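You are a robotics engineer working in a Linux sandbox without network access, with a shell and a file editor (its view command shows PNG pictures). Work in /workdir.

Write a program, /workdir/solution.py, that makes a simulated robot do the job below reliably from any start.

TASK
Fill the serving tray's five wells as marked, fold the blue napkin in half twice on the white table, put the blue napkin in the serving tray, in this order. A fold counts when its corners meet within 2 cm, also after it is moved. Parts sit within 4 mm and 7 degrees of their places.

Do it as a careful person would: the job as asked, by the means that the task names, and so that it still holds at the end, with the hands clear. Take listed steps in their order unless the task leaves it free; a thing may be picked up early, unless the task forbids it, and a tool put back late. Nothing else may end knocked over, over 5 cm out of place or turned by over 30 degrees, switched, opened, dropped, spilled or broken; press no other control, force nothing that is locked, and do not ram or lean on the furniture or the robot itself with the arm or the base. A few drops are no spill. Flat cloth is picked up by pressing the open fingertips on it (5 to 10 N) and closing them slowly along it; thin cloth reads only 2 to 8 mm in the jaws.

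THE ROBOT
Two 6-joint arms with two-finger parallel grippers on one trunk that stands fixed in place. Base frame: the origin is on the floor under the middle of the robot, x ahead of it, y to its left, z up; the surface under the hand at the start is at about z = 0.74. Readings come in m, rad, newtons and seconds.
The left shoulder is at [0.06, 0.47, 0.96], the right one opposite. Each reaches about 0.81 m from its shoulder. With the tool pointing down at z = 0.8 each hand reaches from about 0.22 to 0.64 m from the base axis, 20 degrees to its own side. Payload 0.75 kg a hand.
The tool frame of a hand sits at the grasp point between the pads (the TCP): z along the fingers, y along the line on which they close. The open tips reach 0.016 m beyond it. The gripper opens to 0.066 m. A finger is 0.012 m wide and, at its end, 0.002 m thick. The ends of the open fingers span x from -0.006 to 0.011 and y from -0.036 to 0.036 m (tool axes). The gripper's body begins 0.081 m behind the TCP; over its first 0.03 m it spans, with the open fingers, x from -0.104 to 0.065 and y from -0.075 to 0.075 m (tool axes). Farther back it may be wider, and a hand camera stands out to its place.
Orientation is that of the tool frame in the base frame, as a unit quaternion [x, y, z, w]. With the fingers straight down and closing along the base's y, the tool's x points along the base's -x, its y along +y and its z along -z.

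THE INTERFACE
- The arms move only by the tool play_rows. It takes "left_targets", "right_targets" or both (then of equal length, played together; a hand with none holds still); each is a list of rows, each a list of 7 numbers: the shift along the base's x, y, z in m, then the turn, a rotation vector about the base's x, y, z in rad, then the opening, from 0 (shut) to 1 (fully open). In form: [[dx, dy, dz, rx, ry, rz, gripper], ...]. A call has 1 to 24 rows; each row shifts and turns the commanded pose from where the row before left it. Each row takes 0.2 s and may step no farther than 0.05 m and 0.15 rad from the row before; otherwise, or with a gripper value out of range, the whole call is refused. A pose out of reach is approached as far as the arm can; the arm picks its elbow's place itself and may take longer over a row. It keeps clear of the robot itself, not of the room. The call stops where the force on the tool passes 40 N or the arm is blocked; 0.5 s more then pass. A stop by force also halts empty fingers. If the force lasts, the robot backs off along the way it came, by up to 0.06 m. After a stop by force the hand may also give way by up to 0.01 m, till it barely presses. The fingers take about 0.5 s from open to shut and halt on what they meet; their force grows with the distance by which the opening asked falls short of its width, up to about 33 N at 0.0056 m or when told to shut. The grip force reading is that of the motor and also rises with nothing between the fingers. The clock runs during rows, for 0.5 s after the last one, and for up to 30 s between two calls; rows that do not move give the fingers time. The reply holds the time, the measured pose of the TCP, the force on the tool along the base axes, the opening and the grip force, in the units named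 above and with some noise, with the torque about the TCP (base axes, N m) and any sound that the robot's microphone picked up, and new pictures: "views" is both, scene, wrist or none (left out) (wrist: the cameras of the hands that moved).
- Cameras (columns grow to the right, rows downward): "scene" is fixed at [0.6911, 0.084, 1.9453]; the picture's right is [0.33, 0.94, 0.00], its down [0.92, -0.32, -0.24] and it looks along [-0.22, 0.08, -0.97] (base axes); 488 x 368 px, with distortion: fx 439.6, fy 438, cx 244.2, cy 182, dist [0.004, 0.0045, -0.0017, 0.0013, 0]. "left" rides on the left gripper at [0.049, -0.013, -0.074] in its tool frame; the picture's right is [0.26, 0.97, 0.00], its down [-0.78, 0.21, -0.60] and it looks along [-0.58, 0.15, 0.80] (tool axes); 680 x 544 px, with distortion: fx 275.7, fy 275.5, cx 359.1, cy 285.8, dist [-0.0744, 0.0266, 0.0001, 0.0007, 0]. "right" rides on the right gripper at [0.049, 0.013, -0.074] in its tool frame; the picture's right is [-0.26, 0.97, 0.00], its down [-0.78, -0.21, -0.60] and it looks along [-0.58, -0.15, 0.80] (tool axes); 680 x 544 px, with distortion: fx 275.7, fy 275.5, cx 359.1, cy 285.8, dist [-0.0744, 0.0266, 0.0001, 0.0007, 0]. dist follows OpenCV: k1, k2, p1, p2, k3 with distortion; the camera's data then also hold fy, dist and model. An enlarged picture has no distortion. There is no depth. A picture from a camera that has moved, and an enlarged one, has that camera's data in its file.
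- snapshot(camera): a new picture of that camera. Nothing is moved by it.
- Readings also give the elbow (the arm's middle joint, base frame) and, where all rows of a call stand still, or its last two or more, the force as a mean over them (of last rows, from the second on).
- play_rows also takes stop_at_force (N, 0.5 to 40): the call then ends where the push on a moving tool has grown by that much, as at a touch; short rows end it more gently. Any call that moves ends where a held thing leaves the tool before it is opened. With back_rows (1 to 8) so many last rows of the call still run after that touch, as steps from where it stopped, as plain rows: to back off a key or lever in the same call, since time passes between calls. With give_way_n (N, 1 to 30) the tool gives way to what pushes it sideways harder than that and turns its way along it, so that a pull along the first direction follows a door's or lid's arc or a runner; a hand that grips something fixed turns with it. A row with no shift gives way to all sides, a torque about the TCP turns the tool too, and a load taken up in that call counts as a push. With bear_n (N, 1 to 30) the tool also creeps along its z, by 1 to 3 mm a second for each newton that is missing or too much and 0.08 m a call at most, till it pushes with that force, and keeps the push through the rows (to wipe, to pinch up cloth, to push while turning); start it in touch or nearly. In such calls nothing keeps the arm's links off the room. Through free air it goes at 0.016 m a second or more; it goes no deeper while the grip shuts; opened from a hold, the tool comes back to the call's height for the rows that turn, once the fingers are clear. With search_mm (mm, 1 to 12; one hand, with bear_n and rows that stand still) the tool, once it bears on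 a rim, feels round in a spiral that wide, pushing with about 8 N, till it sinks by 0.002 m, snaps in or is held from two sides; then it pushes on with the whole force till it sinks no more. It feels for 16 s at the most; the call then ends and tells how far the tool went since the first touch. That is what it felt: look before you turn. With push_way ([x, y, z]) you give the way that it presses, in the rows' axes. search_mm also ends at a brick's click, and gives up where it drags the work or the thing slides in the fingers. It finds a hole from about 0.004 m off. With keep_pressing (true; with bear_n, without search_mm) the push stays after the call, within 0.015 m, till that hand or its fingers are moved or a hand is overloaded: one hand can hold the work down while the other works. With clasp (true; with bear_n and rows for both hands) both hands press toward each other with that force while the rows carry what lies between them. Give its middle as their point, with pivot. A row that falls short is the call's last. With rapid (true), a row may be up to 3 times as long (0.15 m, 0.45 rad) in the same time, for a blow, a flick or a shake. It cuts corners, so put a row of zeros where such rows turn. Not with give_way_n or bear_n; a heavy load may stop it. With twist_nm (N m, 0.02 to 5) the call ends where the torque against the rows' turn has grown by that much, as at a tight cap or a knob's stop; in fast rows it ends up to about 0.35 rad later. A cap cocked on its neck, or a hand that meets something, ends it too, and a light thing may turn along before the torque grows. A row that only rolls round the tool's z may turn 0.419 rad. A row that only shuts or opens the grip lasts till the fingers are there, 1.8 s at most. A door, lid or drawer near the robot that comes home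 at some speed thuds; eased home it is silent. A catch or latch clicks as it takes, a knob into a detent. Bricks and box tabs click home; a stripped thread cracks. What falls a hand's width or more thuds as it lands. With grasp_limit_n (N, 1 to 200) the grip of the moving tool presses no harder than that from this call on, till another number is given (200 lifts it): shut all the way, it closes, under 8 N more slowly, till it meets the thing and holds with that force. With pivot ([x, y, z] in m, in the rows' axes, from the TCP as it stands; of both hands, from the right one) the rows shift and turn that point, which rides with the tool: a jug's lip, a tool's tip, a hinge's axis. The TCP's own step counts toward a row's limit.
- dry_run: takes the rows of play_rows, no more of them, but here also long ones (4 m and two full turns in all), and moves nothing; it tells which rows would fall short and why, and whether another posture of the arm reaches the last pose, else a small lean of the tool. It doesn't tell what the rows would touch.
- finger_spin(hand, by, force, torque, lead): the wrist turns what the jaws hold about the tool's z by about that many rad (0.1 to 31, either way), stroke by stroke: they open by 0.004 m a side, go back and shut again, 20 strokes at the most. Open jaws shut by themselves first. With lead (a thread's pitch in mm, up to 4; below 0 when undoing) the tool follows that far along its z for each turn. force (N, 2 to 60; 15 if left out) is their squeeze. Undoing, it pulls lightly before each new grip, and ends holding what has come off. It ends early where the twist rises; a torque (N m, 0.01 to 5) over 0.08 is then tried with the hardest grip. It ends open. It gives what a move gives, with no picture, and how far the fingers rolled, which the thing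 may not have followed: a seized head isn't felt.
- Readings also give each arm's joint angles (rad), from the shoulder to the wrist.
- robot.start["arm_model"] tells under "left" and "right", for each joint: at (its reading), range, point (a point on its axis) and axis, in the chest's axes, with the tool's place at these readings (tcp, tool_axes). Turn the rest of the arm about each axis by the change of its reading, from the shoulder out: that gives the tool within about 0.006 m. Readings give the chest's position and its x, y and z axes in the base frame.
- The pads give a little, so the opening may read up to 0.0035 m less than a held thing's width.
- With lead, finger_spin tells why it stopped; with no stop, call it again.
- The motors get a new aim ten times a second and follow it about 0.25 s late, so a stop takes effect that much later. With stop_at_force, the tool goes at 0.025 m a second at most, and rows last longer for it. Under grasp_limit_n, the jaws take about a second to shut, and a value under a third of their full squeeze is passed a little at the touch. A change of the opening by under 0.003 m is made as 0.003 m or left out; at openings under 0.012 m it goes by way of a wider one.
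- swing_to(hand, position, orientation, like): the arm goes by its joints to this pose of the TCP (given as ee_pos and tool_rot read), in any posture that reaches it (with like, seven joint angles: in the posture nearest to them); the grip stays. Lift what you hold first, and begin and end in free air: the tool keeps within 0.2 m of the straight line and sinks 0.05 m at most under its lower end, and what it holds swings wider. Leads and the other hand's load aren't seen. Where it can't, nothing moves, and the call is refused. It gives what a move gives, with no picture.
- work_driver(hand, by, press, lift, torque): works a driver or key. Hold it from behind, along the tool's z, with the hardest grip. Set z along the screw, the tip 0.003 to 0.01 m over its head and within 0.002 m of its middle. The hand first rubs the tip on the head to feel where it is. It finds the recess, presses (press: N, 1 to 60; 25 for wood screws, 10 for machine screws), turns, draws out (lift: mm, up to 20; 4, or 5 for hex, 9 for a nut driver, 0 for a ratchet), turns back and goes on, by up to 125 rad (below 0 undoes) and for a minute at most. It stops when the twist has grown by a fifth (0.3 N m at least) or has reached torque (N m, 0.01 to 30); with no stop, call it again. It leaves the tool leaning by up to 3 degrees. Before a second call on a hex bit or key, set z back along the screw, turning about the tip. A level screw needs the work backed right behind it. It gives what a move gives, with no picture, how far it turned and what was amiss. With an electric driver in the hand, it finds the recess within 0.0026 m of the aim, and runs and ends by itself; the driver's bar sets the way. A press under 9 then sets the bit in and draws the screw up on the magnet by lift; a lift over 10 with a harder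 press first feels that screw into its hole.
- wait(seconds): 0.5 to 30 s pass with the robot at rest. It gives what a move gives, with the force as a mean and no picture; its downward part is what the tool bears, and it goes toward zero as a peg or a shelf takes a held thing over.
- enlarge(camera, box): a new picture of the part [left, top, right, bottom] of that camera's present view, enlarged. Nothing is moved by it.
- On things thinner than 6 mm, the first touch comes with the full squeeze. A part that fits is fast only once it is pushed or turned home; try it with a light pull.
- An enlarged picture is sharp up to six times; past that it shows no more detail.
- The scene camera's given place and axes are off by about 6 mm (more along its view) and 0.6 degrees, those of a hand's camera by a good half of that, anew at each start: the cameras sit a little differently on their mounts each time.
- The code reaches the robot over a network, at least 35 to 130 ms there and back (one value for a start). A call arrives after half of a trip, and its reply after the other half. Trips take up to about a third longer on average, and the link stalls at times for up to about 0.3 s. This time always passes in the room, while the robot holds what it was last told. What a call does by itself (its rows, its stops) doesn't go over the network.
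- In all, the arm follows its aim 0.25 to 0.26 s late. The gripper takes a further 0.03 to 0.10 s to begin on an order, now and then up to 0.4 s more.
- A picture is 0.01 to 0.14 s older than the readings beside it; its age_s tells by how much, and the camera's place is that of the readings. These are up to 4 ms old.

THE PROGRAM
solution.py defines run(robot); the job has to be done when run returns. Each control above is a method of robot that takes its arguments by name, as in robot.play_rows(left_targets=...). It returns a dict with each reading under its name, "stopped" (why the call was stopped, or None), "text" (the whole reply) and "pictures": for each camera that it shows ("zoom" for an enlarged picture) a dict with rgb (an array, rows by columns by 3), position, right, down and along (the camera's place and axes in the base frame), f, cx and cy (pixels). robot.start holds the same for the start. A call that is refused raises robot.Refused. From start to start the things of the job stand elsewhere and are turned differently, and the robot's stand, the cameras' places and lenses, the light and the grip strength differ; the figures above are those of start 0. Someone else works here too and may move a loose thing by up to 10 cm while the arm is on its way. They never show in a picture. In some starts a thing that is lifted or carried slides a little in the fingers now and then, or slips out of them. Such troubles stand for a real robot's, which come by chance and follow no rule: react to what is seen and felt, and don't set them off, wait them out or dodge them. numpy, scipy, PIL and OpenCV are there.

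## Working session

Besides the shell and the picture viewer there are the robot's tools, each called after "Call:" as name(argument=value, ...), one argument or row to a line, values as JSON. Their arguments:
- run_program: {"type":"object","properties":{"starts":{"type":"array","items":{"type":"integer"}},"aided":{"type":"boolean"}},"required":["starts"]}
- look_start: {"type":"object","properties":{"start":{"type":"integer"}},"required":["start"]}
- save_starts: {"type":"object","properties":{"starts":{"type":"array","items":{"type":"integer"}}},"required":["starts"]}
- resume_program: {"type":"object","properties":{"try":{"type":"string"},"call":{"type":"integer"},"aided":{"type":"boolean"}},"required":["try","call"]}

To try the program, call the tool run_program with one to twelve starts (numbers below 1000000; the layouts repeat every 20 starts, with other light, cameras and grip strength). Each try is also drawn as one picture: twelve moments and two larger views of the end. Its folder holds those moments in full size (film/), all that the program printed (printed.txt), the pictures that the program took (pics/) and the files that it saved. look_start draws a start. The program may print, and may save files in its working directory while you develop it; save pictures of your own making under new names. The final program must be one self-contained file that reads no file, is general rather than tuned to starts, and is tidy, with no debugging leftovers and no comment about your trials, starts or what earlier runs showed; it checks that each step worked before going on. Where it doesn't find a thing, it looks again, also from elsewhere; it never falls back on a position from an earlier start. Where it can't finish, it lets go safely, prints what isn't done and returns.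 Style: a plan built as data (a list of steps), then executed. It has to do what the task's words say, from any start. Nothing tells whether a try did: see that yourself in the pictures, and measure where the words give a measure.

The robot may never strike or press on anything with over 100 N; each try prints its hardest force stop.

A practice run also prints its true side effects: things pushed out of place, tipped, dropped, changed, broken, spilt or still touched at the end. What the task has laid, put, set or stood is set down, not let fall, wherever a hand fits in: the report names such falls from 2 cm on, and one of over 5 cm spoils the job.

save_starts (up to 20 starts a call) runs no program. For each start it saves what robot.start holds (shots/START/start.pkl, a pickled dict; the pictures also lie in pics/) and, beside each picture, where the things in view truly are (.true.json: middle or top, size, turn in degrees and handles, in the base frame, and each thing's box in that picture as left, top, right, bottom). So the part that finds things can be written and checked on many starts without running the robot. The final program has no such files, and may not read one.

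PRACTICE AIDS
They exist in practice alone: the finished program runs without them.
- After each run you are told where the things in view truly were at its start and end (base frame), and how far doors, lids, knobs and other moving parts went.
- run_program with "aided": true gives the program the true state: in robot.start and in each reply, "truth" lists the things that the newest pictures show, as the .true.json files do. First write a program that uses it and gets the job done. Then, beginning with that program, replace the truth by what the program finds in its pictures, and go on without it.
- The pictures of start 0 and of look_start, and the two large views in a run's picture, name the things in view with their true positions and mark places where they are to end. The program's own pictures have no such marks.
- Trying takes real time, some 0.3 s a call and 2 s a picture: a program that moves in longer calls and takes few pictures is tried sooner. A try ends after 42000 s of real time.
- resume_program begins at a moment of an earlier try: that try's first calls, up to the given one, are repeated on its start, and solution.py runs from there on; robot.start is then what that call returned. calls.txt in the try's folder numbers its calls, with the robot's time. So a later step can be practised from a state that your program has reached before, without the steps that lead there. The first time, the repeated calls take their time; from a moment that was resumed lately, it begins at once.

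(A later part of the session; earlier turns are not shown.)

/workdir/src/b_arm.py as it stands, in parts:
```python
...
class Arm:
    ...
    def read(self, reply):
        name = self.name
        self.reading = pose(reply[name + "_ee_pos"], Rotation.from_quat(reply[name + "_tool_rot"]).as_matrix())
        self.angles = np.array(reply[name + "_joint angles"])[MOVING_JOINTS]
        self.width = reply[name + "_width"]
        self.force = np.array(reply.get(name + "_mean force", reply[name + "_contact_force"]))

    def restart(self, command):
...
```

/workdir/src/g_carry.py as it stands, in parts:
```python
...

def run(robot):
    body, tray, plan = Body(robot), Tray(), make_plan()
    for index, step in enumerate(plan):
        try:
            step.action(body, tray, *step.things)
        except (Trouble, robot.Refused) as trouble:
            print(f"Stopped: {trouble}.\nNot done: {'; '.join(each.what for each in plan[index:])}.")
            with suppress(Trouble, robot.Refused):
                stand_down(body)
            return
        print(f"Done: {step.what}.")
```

```bash
cd /workdir && python3 - <<'E'
p='src/b_arm.py'; t=open(p).read()
a='''reply[name + "_contact_force"]))\n'''; assert t.count(a)==1
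open(p,'w').write(t.replace(a,a[:-1]+"  #D\n"))
p='src/g_carry.py'; t=open(p).read()
t=t.replace('''def run(robot):
    body, tray, plan''','''def run(robot):
    """Works through the plan; whatever stops a step, the hands let go and what is left undone is printed."""
    body, tray, plan''')
t=t.replace("except (Trouble, robot.Refused) as trouble:","except Exception as trouble:")
open(p,'w').write(t)
E
python3 dev/clean.py && python3 dev/unused.py solution.py && cp solution.py dev/solution_069.py && cp -r src dev/src_069 && sed -n '/taking hold of cloth/,$p' solution.py | sed -n 1,300p
```

```text
clean 2269 lines; longest 120 ; left over: []
unused local take_open_corner tray
unused local fold_again tray
# ---------------------------------------------------------------- taking hold of cloth

# A pinch: the tool's pose and opening as the fingertips meet the table, and its pose at each width while they shut.
Pinch = namedtuple("Pinch", "tool opening at")


def astride(arm, point, yaw, opening, spare=0.012):
    """A pinch in which both fingers gather the cloth toward the point between them."""
    tool = tip_at(point, pointing_down(yaw))
    tool = arm.leaning(tool, tool[:3, 1], spare)
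    return Pinch(tool, opening, lambda width: tool)


def nip(anchor, outward, opening, axes, tilt, lag):
    """A pinch in which one finger stays on the cloth at the anchor and the other one sweeps the border up against it.

    The hand tilts, so that the sweeping finger keeps to the bare table.
    """
    tilted = turn(np.cross(UP, outward) * tilt)

    def at(width):
        swept = width - lag * min(1, (opening - width) / 0.018)
        sweeper = on_table(anchor) + outward * swept + UP * 0.006 * abs(axes[2, 0])
        return tip_at(sweeper - tilted @ outward * width / 2, tilted @ axes[:3, :3])

    return Pinch(at(opening), opening, at)


def backed_off(arm, tool):
    return arm.leaning(raised(tool @ pose(-0.05 * UP), 0.045), tool[:3, 1], 0.006)


def lift_off(body, arms):
    body.move({arm: [raised(arm.tool, 0.025), backed_off(arm, arm.tool)] for arm in arms}, step=0.025)


def press(body, edges, pinches, force, hover, tries=1, **options):
    """Presses the open fingertips on the cloth; False if the hand cameras do not find its edges where they were.

    With more than one try, a hand that lands off its place or with one finger higher is set down anew.
    """
    body.travel({arm: [cruising(arm, arm.tool), backed_off(arm, each.tool)] for arm, each in pinches.items()},
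                {arm: each.opening for arm, each in pinches.items()}, views="wrist")
    goals = {}
    for arm, each in pinches.items():
        if arm.take_bearings(body.hand_view(arm), lambda eye: edges, 0.002 * (hover > 0.02)) is None:
            return False
        out = level(arm.bearing(each.tool[:3, 3]))
        give = np.r_[-(0.0004 + 0.00045 * force) * out, 0.009 * np.cross(UP, out)]
        goals[arm] = raised(nudged(each.tool, give, apply(each.tool, TIP)), hover)
    for left_over in range(tries)[::-1]:
        body.travel(goals)
        body.play({arm: [arm.reading_for(goal)] * (6 + int(hover / 0.003)) for arm, goal in goals.items()},
                  bear_n=force, push_way=DOWN, views="wrist", **options)
        for arm, goal in list(goals.items()):
            tool = pinches[arm].tool
            error = np.r_[(apply(arm.tool, TIP) - apply(tool, TIP)) * [1, 1, 0], gap(tool, arm.tool)[3:]]
            goals[arm] = nudged(goal, -0.8 * error, apply(goal, TIP))
            if abs(error[:3] @ tool[:3, 1]) < 0.002 and abs(error[3:] @ np.cross(UP, tool[:3, 1])) < 0.0095:
                del goals[arm]
        if not goals or not left_over:
            return True
        lift_off(body, goals)


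def drag(body, edges, holds, shift, force):
    """Presses the open fingertips on the cloth and draws it along by the shift, or till it is taut."""
    if press(body, edges, holds, force, 0.012):
        ways = {arm: straight(arm.aim, pose(shift) @ arm.aim, 0.006) for arm in holds}
        body.play(ways, bear_n=force, push_way=DOWN)
        lift_off(body, holds)


def pinch(body, edges, pinches, force, hover, tries=1, is_sound=lambda: True):
    """Shuts the pressed fingertips along the cloth; False, with the cloth let go, if a hold is empty or not sound."""
    def sweep(shares):
        widths = {arm: np.r_[np.linspace(each.opening, 0.013, 11), np.zeros(4)][shares]
                  for arm, each in pinches.items()}
        ways = {arm: [nudged(arm.aim, gap(each.at(arm.opening), each.at(width))) for width in widths[arm]]
                for arm, each in pinches.items()}
        body.play(ways, widths, bear_n=force, push_way=DOWN, views="wrist")

    if not press(body, edges, pinches, force, hover, tries):
        return False
    sweep(np.arange(1, 15))
    missed = [arm for arm in pinches if arm.width < THINNEST_HOLD]
    if missed:
        lift_off(body, missed)
    elif is_sound():
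        return True
    pinches = {arm: each for arm, each in pinches.items() if arm not in missed}
    if pinches:
        sweep(np.arange(10, -1, -1))
        lift_off(body, pinches)
    return False


def check_hold(arms):
    if min(arm.width for arm in arms) < THINNEST_HOLD:
        raise Trouble("the napkin has slipped out of the fingers")


def let_go(body, arm, outward, opening, way_off=((0, 0.03), (0, 0.08))):
    """Opens the hand so that the finger on the cloth's side stays and the held tail can fall outward.

    Then the hand leaves by these steps outward and up.
    """
    apart = arm.tool[:3, 1] * np.sign(arm.tool[:3, 1] @ outward)
    widths = np.linspace(0.014, opening, 4)
    tools = [pose(arm.tool[:3, 3] + apart * width / 2, arm.tool) for width in widths]
    body.play({arm: [arm.reading_for(tool) for tool in tools]}, {arm: widths}, views="wrist")
    away = [arm.leaning(pose(out * outward + height * UP) @ tools[-1], spare=0.004) for out, height in way_off]
    body.move({arm: away}, step=0.015, views="wrist")


# ---------------------------------------------------------------- the first fold

CREASE_X, HANGING = 0.364, 0.1575
SCOOP_WAYS = np.radians([-42, -50, -86])
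SCOOP_LEAN, SCOOP_OPENING, SCOOP_HEIGHT, HOLD_LEAN = np.radians(57), 0.055, 0.005, np.radians(47)


def scooping(tip, way, lean, opening):
    """The tool with one finger under the other and the lower one's tip at this point, leant along the heading way."""
    tilt = turn(np.cross(level(way), UP) * lean)
    return tip_at(tip + tilt @ level(way) * opening / 2, tilt @ pointing_down(way - np.pi / 2))


def lower_tip(arm):
    return apply(arm.tool, TIP - Y * arm.width / 2)


def draw_clear(body, tray, cloth):
    """Draws the open napkin to the right if it lies too near the tray for the left hand; True if it lay clear."""
    arm, (frame, _) = body.right, cloth.box()
    side = cloth.border(frame[:3, 3], frame[:3, 1])
    hand = apply(astride(body.left, side - 0.024 * frame[:3, 1], heading(-frame[:3, 1]), 0.05).tool, hand_points(0.05))
    for way in np.arange(0, 0.12, 0.01):
        if min(tray.clearance(points - way * Y) for points in (hand, cloth.outline)) > 0.018 + 0.015 * (way > 0):
            break
    hold = astride(arm, cloth.border(frame[:3, 3], -frame[:3, 1]) + 0.035 * frame[:3, 1], heading(frame[:3, 1]), 0.062)
    if way:
        drag(body, cloth.edges, {arm: hold}, -(way + 0.008) * Y, 4)
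    return not way


def gathered_evenly(body, frame):
    """False if a side of the pinched napkin is too short: what has slid under the fingers would shorten a layer."""
    with suppress(Trouble):
        cloth, ways = see_napkin(body, 0.0015), np.outer([-1, 1], frame[:3, 0])
        for side in (0.155, -0.155):
            ends = np.array([cloth.border(apply(frame, side * Y), way, 0.01) for way in ways])
            if cloth.lightness_at(ends + 0.008 * ways).min() > 0.6 and np.linalg.norm(ends[1] - ends[0]) < 0.317:
                return False
    return True


def smooth(body, cloth):
    """Draws one half of the open napkin away from the other, so that a ridge between them flattens out."""
    frame, _ = cloth.box()
    way = frame[:3, 0] * np.sign(0.46 - frame[0, 3])
    points = {arm: apply(frame, -0.145 * arm.hand * Y) + 0.08 * way for arm in body.arms.values()}
    holds = {arm: astride(arm, point, arm.bearing(point), 0.05, 0.06) for arm, point in points.items()}
    drag(body, cloth.edges, holds, 0.055 * way, 4)


def take_sides(body, tray, weave):
    """Pinches the open napkin at the middles of its left and right side; returns the two pinches."""
    rumpled = False
    for attempt in range(12):
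        park(body, body.arms.values(), attempt % 2)
        try:
            cloth = see_napkin(body, 0.0015)
            if rumpled:
                rumpled = False
                smooth(body, cloth)
                continue
            if attempt < 3 and not draw_clear(body, tray, cloth):
                continue
            weave.learn(cloth)
        except Trouble:
            continue
        points = {body.left: weave.at(0.003, HALF_SIDE - 0.023), body.right: weave.at(0, 0.018 - HALF_SIDE)}
        line = points[body.left] - points[body.right]
        pinches = {arm: astride(arm, point, heading(line * arm.hand), 0.047) for arm, point in points.items()}
        if pinch(body, cloth.edges, pinches, 4, 0.01, 4, lambda: attempt > 5 or gathered_evenly(body, weave.frame)):
            return pinches
        rumpled = True
    raise Trouble("the open napkin is not found or not caught")


def crease_end(arm, tray):
    """How far to the left the folded napkin can be held, with room for the hand to lie low along its end."""
    def hand(ahead, way, lean=SCOOP_LEAN, opening=SCOOP_OPENING):
        tool = scooping(np.array([CREASE_X + ahead, 0.17 * ahead, TABLE_Z + 0.004]), way, lean, opening)
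        return apply(tool, np.r_[hand_points(opening), arm.wrist + grid(*[[-0.04, 0, 0.04]] * 3)])

    points = np.concatenate([hand(0, SCOOP_WAYS[0]), hand(0.04, SCOOP_WAYS[1]), hand(0.085, SCOOP_WAYS[1]),
                             *[hand(0.13, way) for way in np.linspace(*SCOOP_WAYS[1:], 4)],
                             hand(0.13, SCOOP_WAYS[2], HOLD_LEAN, 0)])
    return next((y for y in np.arange(0.045, -0.04, -0.005) if tray.clearance(points + y * Y) > 0.016), -0.04)


def fold_once(body, tray, weave):
    """Hangs the napkin by the middles of its sides and lays it down doubled, with the crease toward the robot.

    The left hand turns its wrist over on the way, and stays with its lower finger under the crease's end.
    """
    left, right = body.left, body.right
    spots = {arm: each.tool for arm, each in take_sides(body, tray, weave).items()}
    origin = flat(apply(spots[left], TIP), heading(apply(spots[left], TIP) - apply(spots[right], TIP)) - np.pi / 2)
    left_y = crease_end(left, tray)

    def hands(frame):
        return {arm: arm.leaning(frame @ inverse(origin) @ spot, spare=0.012) for arm, spot in spots.items()}

    def above(ahead, height, roll=0.0):
        return pose([CREASE_X + ahead, left_y, TABLE_Z + height] + left.shift * [1, 1, 0], turn(-Y * roll))

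    body.travel({arm: raised(arm.tool, 0.04) for arm in spots}, step=0.02)
    run = 1.18 * HANGING + 0.03
    top, start = pose(origin[:3, 3] - 0.02 * X + UP * (HANGING + 0.024), origin), above(run, HANGING + 0.024, 0.13)
    frames = [between(origin, top, 0.5)] + [between(top, start, share) for share in np.linspace(0, 1, 5)]
    poses = [hands(frame) for frame in frames]
    body.move({arm: [each[arm] for each in poses] for arm in spots}, step=0.025, rest=2, views="wrist")
    check_hold(spots)
    frames = [start]
    for frame in (above(run / 2 + 0.015, HANGING / 2 + 0.02, 0.2), above(0.03, 0.018, 0.26), above(0, 0.009, 0.26)):
        frames += straight(frames[-1], frame, 0.018)
    poses = [hands(frame) for frame in frames]
    tips = np.array([apply(each[left], TIP) for each in poses])
    last = left.reading_for(scooping(tips[-1], SCOOP_WAYS[0], np.radians(44), 0), -1)
    tips += np.linspace(apply(left.aim, TIP) - tips[0], apply(last, TIP) - tips[-1], len(tips))
    wrist = left.angles_for(last, -1)[3:]
    way = left.wrist_way(left.angles_for(left.aim), [wrist[0], 0.2, wrist[2]], [tips[0]] * 10)
    body.play({left: way + way[-1:]})
    over = left.wrist_way(left.angles_for(way[-1], 1), [wrist[0], -0.2, wrist[2]], [tips[0]] * 2)[-1]
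    body.swing(left, over, -1)
    way = left.wrist_way(left.angles_for(over, -1), wrist, tips[1:])
    body.play({left: way + way[-1:], right: [right.reading_for(each[right]) for each in poses[1:]]}, views="wrist")
    check_hold(spots)
    if left.angles[4] > 0:
        raise Trouble("the left wrist did not stay turned over")
    body.move({right: raised(right.tool, 0.003)}, {right: 0.02}, rest=1)
    away = [hands(above(*place))[right] for place in ((-0.022, 0.02, 0.13), (-0.03, 0.05), (-0.02, 0.1))]
    body.move({right: away}, step=0.025)
    strip = see_strip(body, weave)
    borders = [strip.border(weave.at(0.06, y), way * weave.frame[:3, 0]) for y in (-0.14, 0.1) for way in (-1, 1)]
    sides = apply(inverse(weave.frame), borders)
    if np.ptp(sides[:, 0]) > HALF_SIDE + 0.035:
        raise Trouble("the corners of the first fold do not meet")


def see_strip(body, weave):
    """Looks at the napkin folded once, with the right hand out of the way, and finds the frame of its upper layer."""
    for place in (0, 1):
        park(body, [body.right], place)
        try:
            strip = see_napkin(body, 0.0035)
            frame, sides = strip.box()
            guess = frame @ pose([sides[0] / 2 - HALF_SIDE - 0.004, 0, 0])
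            weave.follow(strip, guess, lambda threads: threads[:, 0] > 0.05)
            return strip
        except Trouble:
            if place:
                raise


def flat_edges(strip, weave, left_end):
    """The edges of the upper layer's squares where it lies flat, up to this far to the left."""
    local = apply(inverse(weave.frame), strip.edges.points)
    return strip.edges[(local[:, 0] > 0.04) & (local[:, 1] < left_end)]


# ---------------------------------------------------------------- the second fold

OPEN_TAIL = 0.036
NIP_DEPTHS, NIP_WAY, NIP_LEAN = (0.027, 0.032, 0.029, 0.036, 0.032, 0.04), np.radians(32), np.radians(44)

# Stretches of the way down as the end is laid over. A place tells how far short of its goal and how high the left hand
# is, then how far ahead of it and above it the right hand is. That one leaves slack, or the lower layer would turn.
LAY_OVER = (((0.145, 0.156, -0.011, -0.008), (0.052, 0.07, 0.0, 0.003)),
            ((0.027, 0.046, -0.002, 0.008),),
            ((0.002, 0.022, -0.004, 0.012), (-0.002, 0.014, -0.005, 0.014)))
WAY_OFF_CORNER = ((0.008, 0.008), (0.017, 0.018), (0.028, 0.03), (0.04, 0.05), (0.045, 0.08))


def take_open_corner(body, tray, weave):
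    """Slides the left hand's lower finger along under the strip's end and shuts on both layers near the open corner.

    The right hand holds the strip down meanwhile.
    """
    arm, opening = body.left, SCOOP_OPENING
    for _ in range(3):
        strip = see_strip(body, weave)
        pin = astride(body.right, weave.at(0.1, -0.03), heading(weave.frame[:3, 1]), 0.06)
        if press(body, flat_edges(strip, weave, 0.13), {body.right: pin}, 3, 0.012, keep_pressing=True):
            break
    frame = weave.frame
    first, (plough, last) = SCOOP_WAYS[0], SCOOP_WAYS[1:] + heading(frame[:3, 0])
```

Call:
run_program(
  starts=[500,501,502,503,504,505,506,507,508,509,510,511],
)

```text
start 500: the program ran to its end; ended at 605 s after 290 calls; force stops 0; side effects: none; picture: runs/069_start500/film.png
truly, at the start (base frame, m): serving tray middle [0.568, 0.34, 0.756], turned 86.0 degrees; juice glass middle [0.585, 0.424, 0.786], turned 86.0 degrees; green dip pot middle [0.676, 0.372, 0.769], turned 86.0 degrees; yellow butter pot middle [0.668, 0.272, 0.767], turned 86.0 degrees; white salt shaker middle [0.571, 0.245, 0.773], turned 86.0 degrees; black pepper shaker middle [0.578, 0.329, 0.773], turned 86.0 degrees; blue napkin middle [0.445, -0.02, 0.74], its own corners [[0.261, 0.169, 0.741], [0.259, -0.194, 0.741], [0.62, -0.203, 0.741], [0.622, 0.161, 0.741]], 100% lying open; white table top [0.52, 0.13, 0.74], turned -90.0 degrees; serving tray top [0.61, 0.337, 0.746], turned 86.0 degrees
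truly, at the end (base frame, m): serving tray middle [0.568, 0.34, 0.756], turned 86.0 degrees; juice glass middle [0.431, 0.239, 0.798], turned 22.0 degrees; green dip pot middle [0.438, 0.308, 0.781], turned 114.0 degrees; yellow butter pot middle [0.442, 0.371, 0.779], turned 121.0 degrees; white salt shaker middle [0.445, 0.423, 0.785], turned -90.0 degrees; black pepper shaker middle [0.451, 0.47, 0.785], turned 123.0 degrees; blue napkin middle [0.61, 0.329, 0.749], its own corners [[0.696, 0.234, 0.747], [0.691, 0.243, 0.747], [0.689, 0.241, 0.747], [0.685, 0.235, 0.747]], 26% lying open; white table top [0.52, 0.13, 0.74], turned -90.0 degrees; serving tray top [0.61, 0.337, 0.746], turned 86.0 degrees; yellow screw cap middle [0.28, -0.493, 0.757], turned 0.0 degrees; blue screw cap middle [0.28, -0.558, 0.757], turned 0.0 degrees; red screw cap middle [0.28, -0.428, 0.757], turned 0.0 degrees; white dripper middle [0.355, -0.501, 0.76], turned 0.0 degrees; white dripper middle [0.355, -0.453, 0.76], turned 0.0 degrees; white dripper middle [0.355, -0.549, 0.76], turned 0.0 degrees; green screw cap middle [0.28, -0.623, 0.757], turned 0.0 degrees
Done: find the tray and its parts.
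Done: stand the butter pot in its well.
Trying again: an arm was stopped on its way (stopped in row 5 (left hand): the held thing left the tool; the commanded pose is now the measured one).
Done: stand the dip pot in its well.
Trying again: an arm was stopped on its way (stopped in row 5 (left hand): the held thing left the tool; the commanded pose is now the measured one).
The salt shaker has fallen over.
The salt shaker has fallen over.
Trying again: the juice glass or the tray has moved.
The salt shaker has fallen over.
The salt shaker has fallen over.
The salt shaker has fallen over.
Trying again: the salt shaker or the tray has moved.
Done: stand the salt shaker in its well.
Done: stand the pepper shaker in its well.
Done: stand the juice glass in its well.
Done: fold the napkin in half.
Done: take the folded napkin's open corner.
Done: fold the napkin in half again.
Done: lay the napkin in the tray.
Done: see that the salt shaker still stands upright.
Done: see that the pepper shaker still stands upright.
Done: check the filled tray.

start 501: the program ran to its end; ended at 395 s after 213 calls; force stops 0; side effects: none; picture: runs/069_start501/film.png
truly, at the start (base frame, m): serving tray middle [0.503, 0.396, 0.756], turned -98.0 degrees; juice glass middle [0.481, 0.313, 0.786], turned -98.0 degrees; green dip pot middle [0.393, 0.371, 0.769], turned -98.0 degrees; yellow butter pot middle [0.407, 0.47, 0.767], turned -98.0 degrees; white salt shaker middle [0.506, 0.492, 0.773], turned -98.0 degrees; black pepper shaker middle [0.494, 0.407, 0.773], turned -98.0 degrees; blue napkin middle [0.485, -0.081, 0.74], its own corners [[0.329, 0.131, 0.741], [0.28, -0.227, 0.741], [0.633, -0.286, 0.741], [0.685, 0.074, 0.741]], 100% lying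 open; white table top [0.52, 0.13, 0.74], turned -90.0 degrees; serving tray top [0.462, 0.402, 0.746], turned -98.0 degrees
truly, at the end (base frame, m): serving tray middle [0.503, 0.396, 0.756], turned -98.0 degrees; juice glass middle [0.645, 0.491, 0.798], turned -83.0 degrees; green dip pot middle [0.635, 0.421, 0.781], turned 35.0 degrees; yellow butter pot middle [0.628, 0.359, 0.779], turned -106.0 degrees; white salt shaker middle [0.619, 0.305, 0.785], turned -85.0 degrees; black pepper shaker middle [0.612, 0.259, 0.785], turned -118.0 degrees; blue napkin middle [0.454, 0.396, 0.749], its own corners [[0.534, 0.305, 0.748], [0.515, 0.291, 0.747], [0.516, 0.287, 0.748], [0.523, 0.304, 0.748]], 27% lying open; white table top [0.52, 0.13, 0.74], turned -90.0 degrees; serving tray top [0.462, 0.402, 0.746], turned -98.0 degrees; yellow screw cap middle [0.28, -0.493, 0.757], turned 0.0 degrees; blue screw cap middle [0.28, -0.558, 0.757], turned 0.0 degrees; red screw cap middle [0.28, -0.428, 0.757], turned 0.0 degrees; green screw cap middle [0.28, -0.623, 0.757], turned 0.0 degrees; white dripper middle [0.355, -0.501, 0.76], turned 0.0 degrees; white dripper middle [0.355, -0.549, 0.76], turned 0.0 degrees; white dripper middle [0.355, -0.453, 0.76], turned 0.0 degrees
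Done: find the tray and its parts.
Done: stand the butter pot in its well.
Done: stand the dip pot in its well.
Trying again: an arm was stopped on its way (stopped in row 5 (left hand): the held thing left the tool; the commanded pose is now the measured one).
The salt shaker has fallen over.
Done: stand the salt shaker in its well.
Done: stand the pepper shaker in its well.
Done: stand the juice glass in its well.
Done: fold the napkin in half.
Done: take the folded napkin's open corner.
Done: fold the napkin in half again.
Done: lay the napkin in the tray.
Done: see that the salt shaker still stands upright.
Done: see that the pepper shaker still stands upright.
Done: check the filled tray.

start 502: the program ran to its end; ended at 409 s after 216 calls; force stops 0; side effects: none; picture: runs/069_start502/film.png
truly, at the start (base frame, m): serving tray middle [0.565, 0.343, 0.756], turned -88.0 degrees; juice glass middle [0.557, 0.258, 0.786], turned -88.0 degrees; green dip pot middle [0.461, 0.3, 0.769], turned -88.0 degrees; yellow butter pot middle [0.458, 0.4, 0.767], turned -88.0 degrees; white salt shaker middle [0.552, 0.438, 0.773], turned -88.0 degrees; black pepper shaker middle [0.554, 0.353, 0.773], turned -88.0 degrees; blue napkin middle [0.442, -0.074, 0.74], its own corners [[0.27, 0.125, 0.741], [0.247, -0.237, 0.741], [0.606, -0.266, 0.741], [0.628, 0.096, 0.741]], 100% lying open; white table top [0.52, 0.13, 0.74], turned -90.0 degrees; serving tray top [0.523, 0.342, 0.746], turned -88.0 degrees
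truly, at the end (base frame, m): serving tray middle [0.564, 0.343, 0.756], turned -88.0 degrees; juice glass middle [0.687, 0.459, 0.798], turned -86.0 degrees; green dip pot middle [0.69, 0.389, 0.781], turned -100.0 degrees; yellow butter pot middle [0.692, 0.328, 0.779], turned -156.0 degrees; white salt shaker middle [0.692, 0.275, 0.785], turned -103.0 degrees; black pepper shaker middle [0.696, 0.226, 0.785], turned -60.0 degrees; blue napkin middle [0.522, 0.334, 0.749], its own corners [[0.616, 0.257, 0.749], [0.613, 0.251, 0.747], [0.612, 0.247, 0.747], [0.604, 0.257, 0.749]], 27% lying open; white table top [0.52, 0.13, 0.74], turned -90.0 degrees; serving tray top [0.522, 0.342, 0.746], turned -88.0 degrees; yellow screw cap middle [0.28, -0.493, 0.757], turned 0.0 degrees; blue screw cap middle [0.28, -0.558, 0.757], turned 0.0 degrees; red screw cap middle [0.28, -0.428, 0.757], turned 0.0 degrees; white dripper middle [0.355, -0.501, 0.76], turned 0.0 degrees; white dripper middle [0.355, -0.453, 0.76], turned 0.0 degrees; white dripper middle [0.355, -0.549, 0.76], turned 0.0 degrees; green screw cap middle [0.28, -0.623, 0.757], turned 0.0 degrees
Done: find the tray and its parts.
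Done: stand the butter pot in its well.
Done: stand the dip pot in its well.
Done: stand the salt shaker in its well.
Trying again: the pepper shaker is caught on the rim.
Done: stand the pepper shaker in its well.
Trying again: the juice glass or the tray has moved.
Done: stand the juice glass in its well.
Done: fold the napkin in half.
Done: take the folded napkin's open corner.
Done: fold the napkin in half again.
Done: lay the napkin in the tray.
Done: see that the salt shaker still stands upright.
Done: see that the pepper shaker still stands upright.
Done: check the filled tray.

start 503: the program ran to its end; ended at 299 s after 158 calls; force stops 0; side effects: none; picture: runs/069_start503/film.png
truly, at the start (base frame, m): serving tray middle [0.558, 0.372, 0.756], turned -77.0 degrees; juice glass middle [0.567, 0.287, 0.786], turned -77.0 degrees; green dip pot middle [0.464, 0.31, 0.769], turned -77.0 degrees; yellow butter pot middle [0.442, 0.408, 0.767], turned -77.0 degrees; white salt shaker middle [0.527, 0.463, 0.773], turned -77.0 degrees; black pepper shaker middle [0.546, 0.38, 0.773], turned -77.0 degrees; blue napkin middle [0.495, -0.02, 0.74], its own corners [[0.311, 0.169, 0.741], [0.309, -0.194, 0.741], [0.67, -0.203, 0.741], [0.672, 0.161, 0.741]], 100% lying open; white table top [0.57, 0.13, 0.74], turned -90.0 degrees; serving tray top [0.517, 0.363, 0.746], turned -77.0 degrees
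truly, at the end (base frame, m): serving tray middle [0.558, 0.372, 0.756], turned -77.0 degrees; juice glass middle [0.658, 0.51, 0.798], turned -53.0 degrees; green dip pot middle [0.673, 0.443, 0.781], turned -68.0 degrees; yellow butter pot middle [0.688, 0.381, 0.779], turned 55.0 degrees; white salt shaker middle [0.698, 0.329, 0.785], turned -106.0 degrees; black pepper shaker middle [0.709, 0.283, 0.785], turned -91.0 degrees; blue napkin middle [0.517, 0.357, 0.75], its own corners [[0.623, 0.295, 0.748], [0.621, 0.291, 0.747], [0.619, 0.291, 0.748], [0.614, 0.289, 0.749]], 26% lying open; white table top [0.57, 0.13, 0.74], turned -90.0 degrees; serving tray top [0.517, 0.363, 0.746], turned -77.0 degrees; yellow screw cap middle [0.33, -0.493, 0.757], turned 0.0 degrees; blue screw cap middle [0.33, -0.558, 0.757], turned 0.0 degrees; red screw cap middle [0.33, -0.428, 0.757], turned 0.0 degrees; green screw cap middle [0.33, -0.623, 0.757], turned 0.0 degrees; white dripper middle [0.405, -0.501, 0.76], turned 0.0 degrees; white dripper middle [0.405, -0.453, 0.76], turned 0.0 degrees; white dripper middle [0.405, -0.549, 0.76], turned 0.0 degrees
Done: find the tray and its parts.
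Done: stand the butter pot in its well.
Done: stand the dip pot in its well.
Done: stand the salt shaker in its well.
Done: stand the pepper shaker in its well.
Done: stand the juice glass in its well.
Done: fold the napkin in half.
Done: take the folded napkin's open corner.
Done: fold the napkin in half again.
Done: lay the napkin in the tray.
Done: see that the salt shaker still stands upright.
Done: see that the pepper shaker still stands upright.
Done: check the filled tray.

start 504: the program ran to its end; ended at 401 s after 221 calls; force stops 0; side effects: none; picture: runs/069_start504/film.png
truly, at the start (base frame, m): serving tray middle [0.465, 0.354, 0.756], turned -94.0 degrees; juice glass middle [0.45, 0.27, 0.786], turned -94.0 degrees; green dip pot middle [0.358, 0.321, 0.769], turned -94.0 degrees; yellow butter pot middle [0.364, 0.421, 0.767], turned -94.0 degrees; white salt shaker middle [0.461, 0.45, 0.773], turned -94.0 degrees; black pepper shaker middle [0.456, 0.365, 0.773], turned -94.0 degrees; blue napkin middle [0.477, -0.009, 0.74], its own corners [[0.269, 0.152, 0.741], [0.318, -0.206, 0.741], [0.675, -0.165, 0.741], [0.626, 0.194, 0.741]], 100% lying open; white table top [0.57, 0.13, 0.74], turned -90.0 degrees; serving tray top [0.424, 0.357, 0.746], turned -94.0 degrees
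truly, at the end (base frame, m): serving tray middle [0.465, 0.355, 0.756], turned -94.0 degrees; juice glass middle [0.6, 0.458, 0.798], turned -71.0 degrees; green dip pot middle [0.595, 0.388, 0.781], turned -116.0 degrees; yellow butter pot middle [0.59, 0.327, 0.779], turned -93.0 degrees; white salt shaker middle [0.587, 0.274, 0.785], turned -105.0 degrees; black pepper shaker middle [0.584, 0.226, 0.785], turned -106.0 degrees; blue napkin middle [0.414, 0.349, 0.75], its own corners [[0.495, 0.258, 0.749], [0.492, 0.254, 0.747], [0.489, 0.249, 0.747], [0.487, 0.26, 0.748]], 27% lying open; white table top [0.57, 0.13, 0.74], turned -90.0 degrees; serving tray top [0.423, 0.357, 0.746], turned -94.0 degrees; yellow screw cap middle [0.33, -0.493, 0.757], turned 0.0 degrees; blue screw cap middle [0.33, -0.558, 0.757], turned 0.0 degrees; red screw cap middle [0.33, -0.428, 0.757], turned 0.0 degrees; green screw cap middle [0.33, -0.623, 0.757], turned 0.0 degrees; white dripper middle [0.405, -0.549, 0.76], turned 0.0 degrees; white dripper middle [0.405, -0.453, 0.76], turned 0.0 degrees; white dripper middle [0.405, -0.597, 0.76], turned 0.0 degrees
Done: find the tray and its parts.
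Done: stand the butter pot in its well.
Done: stand the dip pot in its well.
Done: stand the salt shaker in its well.
Trying again: the pepper shaker or the tray has moved.
Done: stand the pepper shaker in its well.
Trying again: the juice glass is caught on the rim.
Done: stand the juice glass in its well.
Done: fold the napkin in half.
Done: take the folded napkin's open corner.
Done: fold the napkin in half again.
Done: lay the napkin in the tray.
Done: see that the salt shaker still stands upright.
Done: see that the pepper shaker still stands upright.
Done: check the filled tray.

start 505: the program ran to its end; ended at 437 s after 234 calls; force stops 0; side effects: none; picture: runs/069_start505/film.png
truly, at the start (base frame, m): serving tray middle [0.476, 0.392, 0.756], turned 81.0 degrees; juice glass middle [0.499, 0.475, 0.786], turned 81.0 degrees; green dip pot middle [0.586, 0.416, 0.769], turned 81.0 degrees; yellow butter pot middle [0.57, 0.317, 0.767], turned 81.0 degrees; white salt shaker middle [0.471, 0.297, 0.773], turned 81.0 degrees; black pepper shaker middle [0.484, 0.381, 0.773], turned 81.0 degrees; blue napkin middle [0.479, -0.053, 0.74], its own corners [[0.296, 0.136, 0.741], [0.293, -0.227, 0.741], [0.653, -0.236, 0.741], [0.656, 0.127, 0.741]], 100% lying open; white table top [0.57, 0.13, 0.74], turned -90.0 degrees; serving tray top [0.517, 0.386, 0.746], turned 81.0 degrees
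truly, at the end (base frame, m): serving tray middle [0.476, 0.392, 0.756], turned 81.0 degrees; juice glass middle [0.332, 0.301, 0.798], turned 12.0 degrees; green dip pot middle [0.342, 0.37, 0.781], turned 43.0 degrees; yellow butter pot middle [0.351, 0.432, 0.779], turned 93.0 degrees; white salt shaker middle [0.36, 0.484, 0.785], turned 105.0 degrees; black pepper shaker middle [0.368, 0.531, 0.785], turned -150.0 degrees; blue napkin middle [0.515, 0.384, 0.749], its own corners [[0.596, 0.29, 0.747], [0.581, 0.278, 0.747], [0.581, 0.278, 0.748], [0.582, 0.292, 0.749]], 27% lying open; white table top [0.57, 0.13, 0.74], turned -90.0 degrees; serving tray top [0.517, 0.386, 0.746], turned 81.0 degrees; yellow screw cap middle [0.33, -0.493, 0.757], turned 0.0 degrees; blue screw cap middle [0.33, -0.558, 0.757], turned 0.0 degrees; red screw cap middle [0.33, -0.428, 0.757], turned 0.0 degrees; green screw cap middle [0.33, -0.623, 0.757], turned 0.0 degrees; white dripper middle [0.405, -0.501, 0.76], turned 0.0 degrees; white dripper middle [0.405, -0.549, 0.76], turned 0.0 degrees; white dripper middle [0.405, -0.453, 0.76], turned 0.0 degrees
Done: find the tray and its parts.
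Done: stand the butter pot in its well.
Done: stand the dip pot in its well.
Done: stand the salt shaker in its well.
Trying again: an arm was stopped on its way (stopped in row 10 (left hand): the held thing left the tool; the commanded pose is now the measured one).
The pepper shaker has fallen over.
Trying again: the pepper shaker or the tray has moved.
Done: stand the pepper shaker in its well.
Trying again: the juice glass is caught on the rim.
Done: stand the juice glass in its well.
Done: fold the napkin in half.
Done: take the folded napkin's open corner.
Done: fold the napkin in half again.
Done: lay the napkin in the tray.
Done: see that the salt shaker still stands upright.
Done: see that the pepper shaker still stands upright.
Done: check the filled tray.

start 506: the program ran to its end; ended at 363 s after 190 calls; force stops 0; side effects: none; picture: runs/069_start506/film.png
truly, at the start (base frame, m): serving tray middle [0.495, 0.377, 0.756], turned -93.0 degrees; juice glass middle [0.481, 0.293, 0.786], turned -93.0 degrees; green dip pot middle [0.388, 0.342, 0.769], turned -93.0 degrees; yellow butter pot middle [0.392, 0.442, 0.767], turned -93.0 degrees; white salt shaker middle [0.489, 0.472, 0.773], turned -93.0 degrees; black pepper shaker middle [0.485, 0.387, 0.773], turned -93.0 degrees; blue napkin middle [0.468, 0.057, 0.741], its own corners [[0.271, 0.231, 0.741], [0.298, -0.131, 0.741], [0.656, -0.11, 0.741], [0.628, 0.22, 0.777]], 100% lying open; white table top [0.52, 0.18, 0.74], turned -90.0 degrees; serving tray top [0.453, 0.379, 0.746], turned -93.0 degrees; red screw cap middle [0.28, -0.378, 0.757], turned 0.0 degrees
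truly, at the end (base frame, m): serving tray middle [0.495, 0.377, 0.756], turned -93.0 degrees; juice glass middle [0.628, 0.483, 0.798], turned -69.0 degrees; green dip pot middle [0.625, 0.414, 0.781], turned -129.0 degrees; yellow butter pot middle [0.623, 0.351, 0.779], turned -96.0 degrees; white salt shaker middle [0.619, 0.299, 0.785], turned -105.0 degrees; black pepper shaker middle [0.615, 0.251, 0.785], turned -115.0 degrees; blue napkin middle [0.446, 0.373, 0.75], its own corners [[0.527, 0.279, 0.747], [0.521, 0.277, 0.747], [0.521, 0.278, 0.748], [0.514, 0.278, 0.749]], 26% lying open; white table top [0.52, 0.18, 0.74], turned -90.0 degrees; serving tray top [0.453, 0.379, 0.746], turned -93.0 degrees; blue screw cap middle [0.28, -0.508, 0.757], turned 0.0 degrees; yellow screw cap middle [0.28, -0.443, 0.757], turned 0.0 degrees; green screw cap middle [0.28, -0.573, 0.757], turned 0.0 degrees; white dripper middle [0.355, -0.499, 0.76], turned 0.0 degrees; white dripper middle [0.355, -0.451, 0.76], turned 0.0 degrees; white dripper middle [0.355, -0.547, 0.76], turned 0.0 degrees; red screw cap middle [0.28, -0.378, 0.757], turned 0.0 degrees
Done: find the tray and its parts.
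Trying again: the butter pot or the tray has moved.
Done: stand the butter pot in its well.
Done: stand the dip pot in its well.
Done: stand the salt shaker in its well.
Done: stand the pepper shaker in its well.
Done: stand the juice glass in its well.
Done: fold the napkin in half.
Done: take the folded napkin's open corner.
Done: fold the napkin in half again.
Done: lay the napkin in the tray.
Done: see that the salt shaker still stands upright.
Done: see that the pepper shaker still stands upright.
Done: check the filled tray.

start 507: the program ran to its end; ended at 335 s after 178 calls; force stops 0; side effects: none; picture: runs/069_start507/film.png
truly, at the start (base frame, m): serving tray middle [0.461, 0.385, 0.756], turned 177.0 degrees; juice glass middle [0.377, 0.399, 0.786], turned 177.0 degrees; green dip pot middle [0.427, 0.492, 0.769], turned 177.0 degrees; yellow butter pot middle [0.526, 0.487, 0.767], turned 177.0 degrees; white salt shaker middle [0.557, 0.39, 0.773], turned 177.0 degrees; black pepper shaker middle [0.472, 0.394, 0.773], turned 177.0 degrees; blue napkin middle [0.481, -0.078, 0.74], its own corners [[0.306, 0.119, 0.741], [0.288, -0.244, 0.741], [0.647, -0.268, 0.741], [0.665, 0.094, 0.741]], 100% lying open; white table top [0.57, 0.13, 0.74], turned -90.0 degrees; serving tray top [0.463, 0.426, 0.746], turned 177.0 degrees
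truly, at the end (base frame, m): serving tray middle [0.461, 0.385, 0.756], turned 177.0 degrees; juice glass middle [0.565, 0.251, 0.798], turned 177.0 degrees; green dip pot middle [0.497, 0.255, 0.781], turned 140.0 degrees; yellow butter pot middle [0.435, 0.258, 0.779], turned 137.0 degrees; white salt shaker middle [0.382, 0.26, 0.785], turned 152.0 degrees; black pepper shaker middle [0.332, 0.264, 0.785], turned 138.0 degrees; blue napkin middle [0.427, 0.422, 0.749], its own corners [[0.517, 0.337, 0.748], [0.51, 0.334, 0.747], [0.51, 0.334, 0.748], [0.504, 0.333, 0.748]], 26% lying open; white table top [0.57, 0.13, 0.74], turned -90.0 degrees; serving tray top [0.463, 0.426, 0.746], turned 177.0 degrees; yellow screw cap middle [0.33, -0.493, 0.757], turned 0.0 degrees; blue screw cap middle [0.33, -0.558, 0.757], turned 0.0 degrees; red screw cap middle [0.33, -0.428, 0.757], turned 0.0 degrees; green screw cap middle [0.33, -0.623, 0.757], turned 0.0 degrees; white dripper middle [0.405, -0.501, 0.76], turned 0.0 degrees; white dripper middle [0.405, -0.549, 0.76], turned 0.0 degrees; white dripper middle [0.405, -0.453, 0.76], turned 0.0 degrees
Done: find the tray and its parts.
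Trying again: the butter pot or the tray has moved.
Done: stand the butter pot in its well.
Done: stand the dip pot in its well.
Done: stand the salt shaker in its well.
Done: stand the pepper shaker in its well.
Done: stand the juice glass in its well.
Done: fold the napkin in half.
Done: take the folded napkin's open corner.
Done: fold the napkin in half again.
Done: lay the napkin in the tray.
Done: see that the salt shaker still stands upright.
Done: see that the pepper shaker still stands upright.
Done: check the filled tray.

start 508: the program ran to its end; ended at 338 s after 182 calls; force stops 0; side effects: none; picture: runs/069_start508/film.png
truly, at the start (base frame, m): serving tray middle [0.453, 0.354, 0.756], turned -94.0 degrees; juice glass middle [0.437, 0.27, 0.786], turned -94.0 degrees; green dip pot middle [0.346, 0.321, 0.769], turned -94.0 degrees; yellow butter pot middle [0.352, 0.421, 0.767], turned -94.0 degrees; white salt shaker middle [0.449, 0.45, 0.773], turned -94.0 degrees; black pepper shaker middle [0.444, 0.365, 0.773], turned -94.0 degrees; blue napkin middle [0.424, -0.084, 0.74], its own corners [[0.265, 0.126, 0.741], [0.219, -0.234, 0.741], [0.575, -0.287, 0.741], [0.621, 0.074, 0.741]], 100% lying open; white table top [0.52, 0.08, 0.74], turned -90.0 degrees; serving tray top [0.412, 0.357, 0.746], turned -94.0 degrees
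truly, at the end (base frame, m): serving tray middle [0.453, 0.354, 0.756], turned -94.0 degrees; juice glass middle [0.587, 0.458, 0.798], turned -69.0 degrees; green dip pot middle [0.583, 0.389, 0.781], turned -69.0 degrees; yellow butter pot middle [0.579, 0.326, 0.779], turned -94.0 degrees; white salt shaker middle [0.575, 0.272, 0.785], turned -106.0 degrees; black pepper shaker middle [0.571, 0.225, 0.785], turned -118.0 degrees; blue napkin middle [0.4, 0.36, 0.75], its own corners [[0.479, 0.269, 0.749], [0.47, 0.264, 0.747], [0.474, 0.263, 0.748], [0.467, 0.263, 0.749]], 26% lying open; white table top [0.52, 0.08, 0.74], turned -90.0 degrees; serving tray top [0.411, 0.357, 0.746], turned -94.0 degrees; red screw cap middle [0.28, -0.478, 0.757], turned 0.0 degrees; yellow screw cap middle [0.28, -0.543, 0.757], turned 0.0 degrees; blue screw cap middle [0.28, -0.608, 0.757], turned 0.0 degrees; white dripper middle [0.355, -0.503, 0.76], turned 0.0 degrees; white dripper middle [0.355, -0.551, 0.76], turned 0.0 degrees; white dripper middle [0.355, -0.599, 0.76], turned 0.0 degrees; dripper stand middle [0.355, -0.575, 0.748], turned -90.0 degrees
Done: find the tray and its parts.
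Done: stand the butter pot in its well.
Trying again: the dip pot is caught on the rim.
Done: stand the dip pot in its well.
Done: stand the salt shaker in its well.
Done: stand the pepper shaker in its well.
Done: stand the juice glass in its well.
Done: fold the napkin in half.
Done: take the folded napkin's open corner.
Done: fold the napkin in half again.
Done: lay the napkin in the tray.
Done: see that the salt shaker still stands upright.
Done: see that the pepper shaker still stands upright.
Done: check the filled tray.

start 509: the program ran to its end; ended at 362 s after 198 calls; force stops 0; side effects: none; picture: runs/069_start509/film.png
truly, at the start (base frame, m): serving tray middle [0.446, 0.347, 0.756], turned -91.0 degrees; juice glass middle [0.434, 0.262, 0.786], turned -91.0 degrees; green dip pot middle [0.34, 0.309, 0.769], turned -91.0 degrees; yellow butter pot middle [0.342, 0.409, 0.767], turned -91.0 degrees; white salt shaker middle [0.438, 0.442, 0.773], turned -91.0 degrees; black pepper shaker middle [0.436, 0.357, 0.773], turned -91.0 degrees; blue napkin middle [0.462, -0.107, 0.74], its own corners [[0.293, 0.095, 0.741], [0.264, -0.267, 0.741], [0.623, -0.302, 0.741], [0.651, 0.06, 0.741]], 100% lying open; white table top [0.52, 0.08, 0.74], turned -90.0 degrees; serving tray top [0.405, 0.348, 0.746], turned -91.0 degrees
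truly, at the end (base frame, m): serving tray middle [0.446, 0.347, 0.756], turned -91.0 degrees; juice glass middle [0.577, 0.456, 0.798], turned -55.0 degrees; green dip pot middle [0.575, 0.387, 0.781], turned -91.0 degrees; yellow butter pot middle [0.574, 0.324, 0.779], turned -104.0 degrees; white salt shaker middle [0.572, 0.27, 0.785], turned -104.0 degrees; black pepper shaker middle [0.572, 0.223, 0.785], turned -102.0 degrees; blue napkin middle [0.385, 0.353, 0.749], its own corners [[0.455, 0.243, 0.747], [0.453, 0.256, 0.747], [0.453, 0.258, 0.748], [0.437, 0.245, 0.747]], 26% lying open; white table top [0.52, 0.08, 0.74], turned -90.0 degrees; serving tray top [0.405, 0.348, 0.746], turned -91.0 degrees; red screw cap middle [0.28, -0.478, 0.757], turned 0.0 degrees; yellow screw cap middle [0.28, -0.543, 0.757], turned 0.0 degrees; white dripper middle [0.355, -0.503, 0.76], turned 0.0 degrees; white dripper middle [0.355, -0.551, 0.76], turned 0.0 degrees; blue screw cap middle [0.28, -0.608, 0.757], turned 0.0 degrees; white dripper middle [0.355, -0.599, 0.76], turned 0.0 degrees; dripper stand middle [0.355, -0.575, 0.748], turned -90.0 degrees
Done: find the tray and its parts.
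Trying again: the butter pot or the tray has moved.
Done: stand the butter pot in its well.
Done: stand the dip pot in its well.
Done: stand the salt shaker in its well.
Done: stand the pepper shaker in its well.
Trying again: the juice glass or the tray has moved.
Done: stand the juice glass in its well.
Done: fold the napkin in half.
Done: take the folded napkin's open corner.
Done: fold the napkin in half again.
Done: lay the napkin in the tray.
Done: see that the salt shaker still stands upright.
Done: see that the pepper shaker still stands upright.
Done: check the filled tray.

start 510: the program ran to its end; ended at 464 s after 263 calls; force stops 0; side effects: none; picture: runs/069_start510/film.png
truly, at the start (base frame, m): serving tray middle [0.608, 0.373, 0.756], turned -12.0 degrees; juice glass middle [0.69, 0.347, 0.786], turned -12.0 degrees; green dip pot middle [0.627, 0.263, 0.769], turned -12.0 degrees; yellow butter pot middle [0.529, 0.283, 0.767], turned -12.0 degrees; white salt shaker middle [0.513, 0.383, 0.773], turned -12.0 degrees; black pepper shaker middle [0.597, 0.366, 0.773], turned -12.0 degrees; blue napkin middle [0.506, -0.069, 0.74], its own corners [[0.336, 0.132, 0.741], [0.309, -0.229, 0.741], [0.667, -0.263, 0.741], [0.695, 0.099, 0.741]], 100% lying open; white table top [0.57, 0.13, 0.74], turned -90.0 degrees; serving tray top [0.6, 0.333, 0.746], turned -12.0 degrees; red screw cap middle [0.33, -0.428, 0.757], turned 0.0 degrees
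truly, at the end (base frame, m): serving tray middle [0.608, 0.374, 0.756], turned -11.0 degrees; juice glass middle [0.523, 0.521, 0.798], turned 0.0 degrees; green dip pot middle [0.59, 0.507, 0.781], turned 0.0 degrees; yellow butter pot middle [0.652, 0.495, 0.779], turned 108.0 degrees; white salt shaker middle [0.705, 0.483, 0.785], turned 36.0 degrees; black pepper shaker middle [0.75, 0.475, 0.785], turned -20.0 degrees; blue napkin middle [0.6, 0.328, 0.75], its own corners [[0.677, 0.231, 0.754], [0.675, 0.229, 0.747], [0.673, 0.229, 0.747], [0.667, 0.233, 0.748]], 26% lying open; white table top [0.57, 0.13, 0.74], turned -90.0 degrees; serving tray top [0.599, 0.333, 0.746], turned -11.0 degrees; yellow screw cap middle [0.33, -0.493, 0.757], turned 0.0 degrees; blue screw cap middle [0.33, -0.558, 0.757], turned 0.0 degrees; red screw cap middle [0.33, -0.428, 0.757], turned 0.0 degrees; green screw cap middle [0.33, -0.623, 0.757], turned 0.0 degrees; white dripper middle [0.405, -0.501, 0.76], turned 0.0 degrees; white dripper middle [0.405, -0.453, 0.76], turned 0.0 degrees; white dripper middle [0.405, -0.549, 0.76], turned 0.0 degrees
Done: find the tray and its parts.
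Trying again: the butter pot is caught on the rim.
Done: stand the butter pot in its well.
Done: stand the dip pot in its well.
Done: stand the salt shaker in its well.
Trying again: the pepper shaker is caught on the rim.
Trying again: the pepper shaker is caught on the rim.
Done: stand the pepper shaker in its well.
Done: stand the juice glass in its well.
Done: fold the napkin in half.
Done: take the folded napkin's open corner.
Done: fold the napkin in half again.
Done: lay the napkin in the tray.
Done: see that the salt shaker still stands upright.
Done: see that the pepper shaker still stands upright.
Done: check the filled tray.

start 511: the program ran to its end; ended at 280 s after 148 calls; force stops 0; side effects: none; picture: runs/069_start511/film.png
truly, at the start (base frame, m): serving tray middle [0.527, 0.384, 0.756], turned 85.0 degrees; juice glass middle [0.544, 0.468, 0.786], turned 85.0 degrees; green dip pot middle [0.635, 0.415, 0.769], turned 85.0 degrees; yellow butter pot middle [0.627, 0.316, 0.767], turned 85.0 degrees; white salt shaker middle [0.529, 0.289, 0.773], turned 85.0 degrees; black pepper shaker middle [0.536, 0.373, 0.773], turned 85.0 degrees; blue napkin middle [0.467, -0.003, 0.74], its own corners [[0.259, 0.158, 0.741], [0.308, -0.202, 0.741], [0.665, -0.159, 0.741], [0.616, 0.201, 0.741]], 100% lying open; white table top [0.52, 0.18, 0.74], turned -90.0 degrees; serving tray top [0.569, 0.381, 0.746], turned 85.0 degrees
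truly, at the end (base frame, m): serving tray middle [0.527, 0.384, 0.756], turned 85.0 degrees; juice glass middle [0.391, 0.282, 0.798], turned 48.0 degrees; green dip pot middle [0.396, 0.351, 0.781], turned 51.0 degrees; yellow butter pot middle [0.402, 0.414, 0.779], turned 99.0 degrees; white salt shaker middle [0.406, 0.468, 0.785], turned 109.0 degrees; black pepper shaker middle [0.41, 0.515, 0.785], turned 111.0 degrees; blue napkin middle [0.567, 0.375, 0.749], its own corners [[0.658, 0.288, 0.747], [0.65, 0.285, 0.747], [0.649, 0.285, 0.747], [0.642, 0.284, 0.748]], 27% lying open; white table top [0.52, 0.18, 0.74], turned -90.0 degrees; serving tray top [0.569, 0.381, 0.746], turned 85.0 degrees; blue screw cap middle [0.28, -0.508, 0.757], turned 0.0 degrees; yellow screw cap middle [0.28, -0.443, 0.757], turned 0.0 degrees; green screw cap middle [0.28, -0.573, 0.757], turned 0.0 degrees; white dripper middle [0.355, -0.499, 0.76], turned 0.0 degrees; red screw cap middle [0.28, -0.378, 0.757], turned 0.0 degrees; white dripper middle [0.355, -0.451, 0.76], turned 0.0 degrees; white dripper middle [0.355, -0.547, 0.76], turned 0.0 degrees
Done: find the tray and its parts.
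Done: stand the butter pot in its well.
Done: stand the dip pot in its well.
Done: stand the salt shaker in its well.
Done: stand the pepper shaker in its well.
Done: stand the juice glass in its well.
Done: fold the napkin in half.
Done: take the folded napkin's open corner.
Done: fold the napkin in half again.
Done: lay the napkin in the tray.
Done: see that the salt shaker still stands upright.
Done: see that the pepper shaker still stands upright.
Done: check the filled tray.
```

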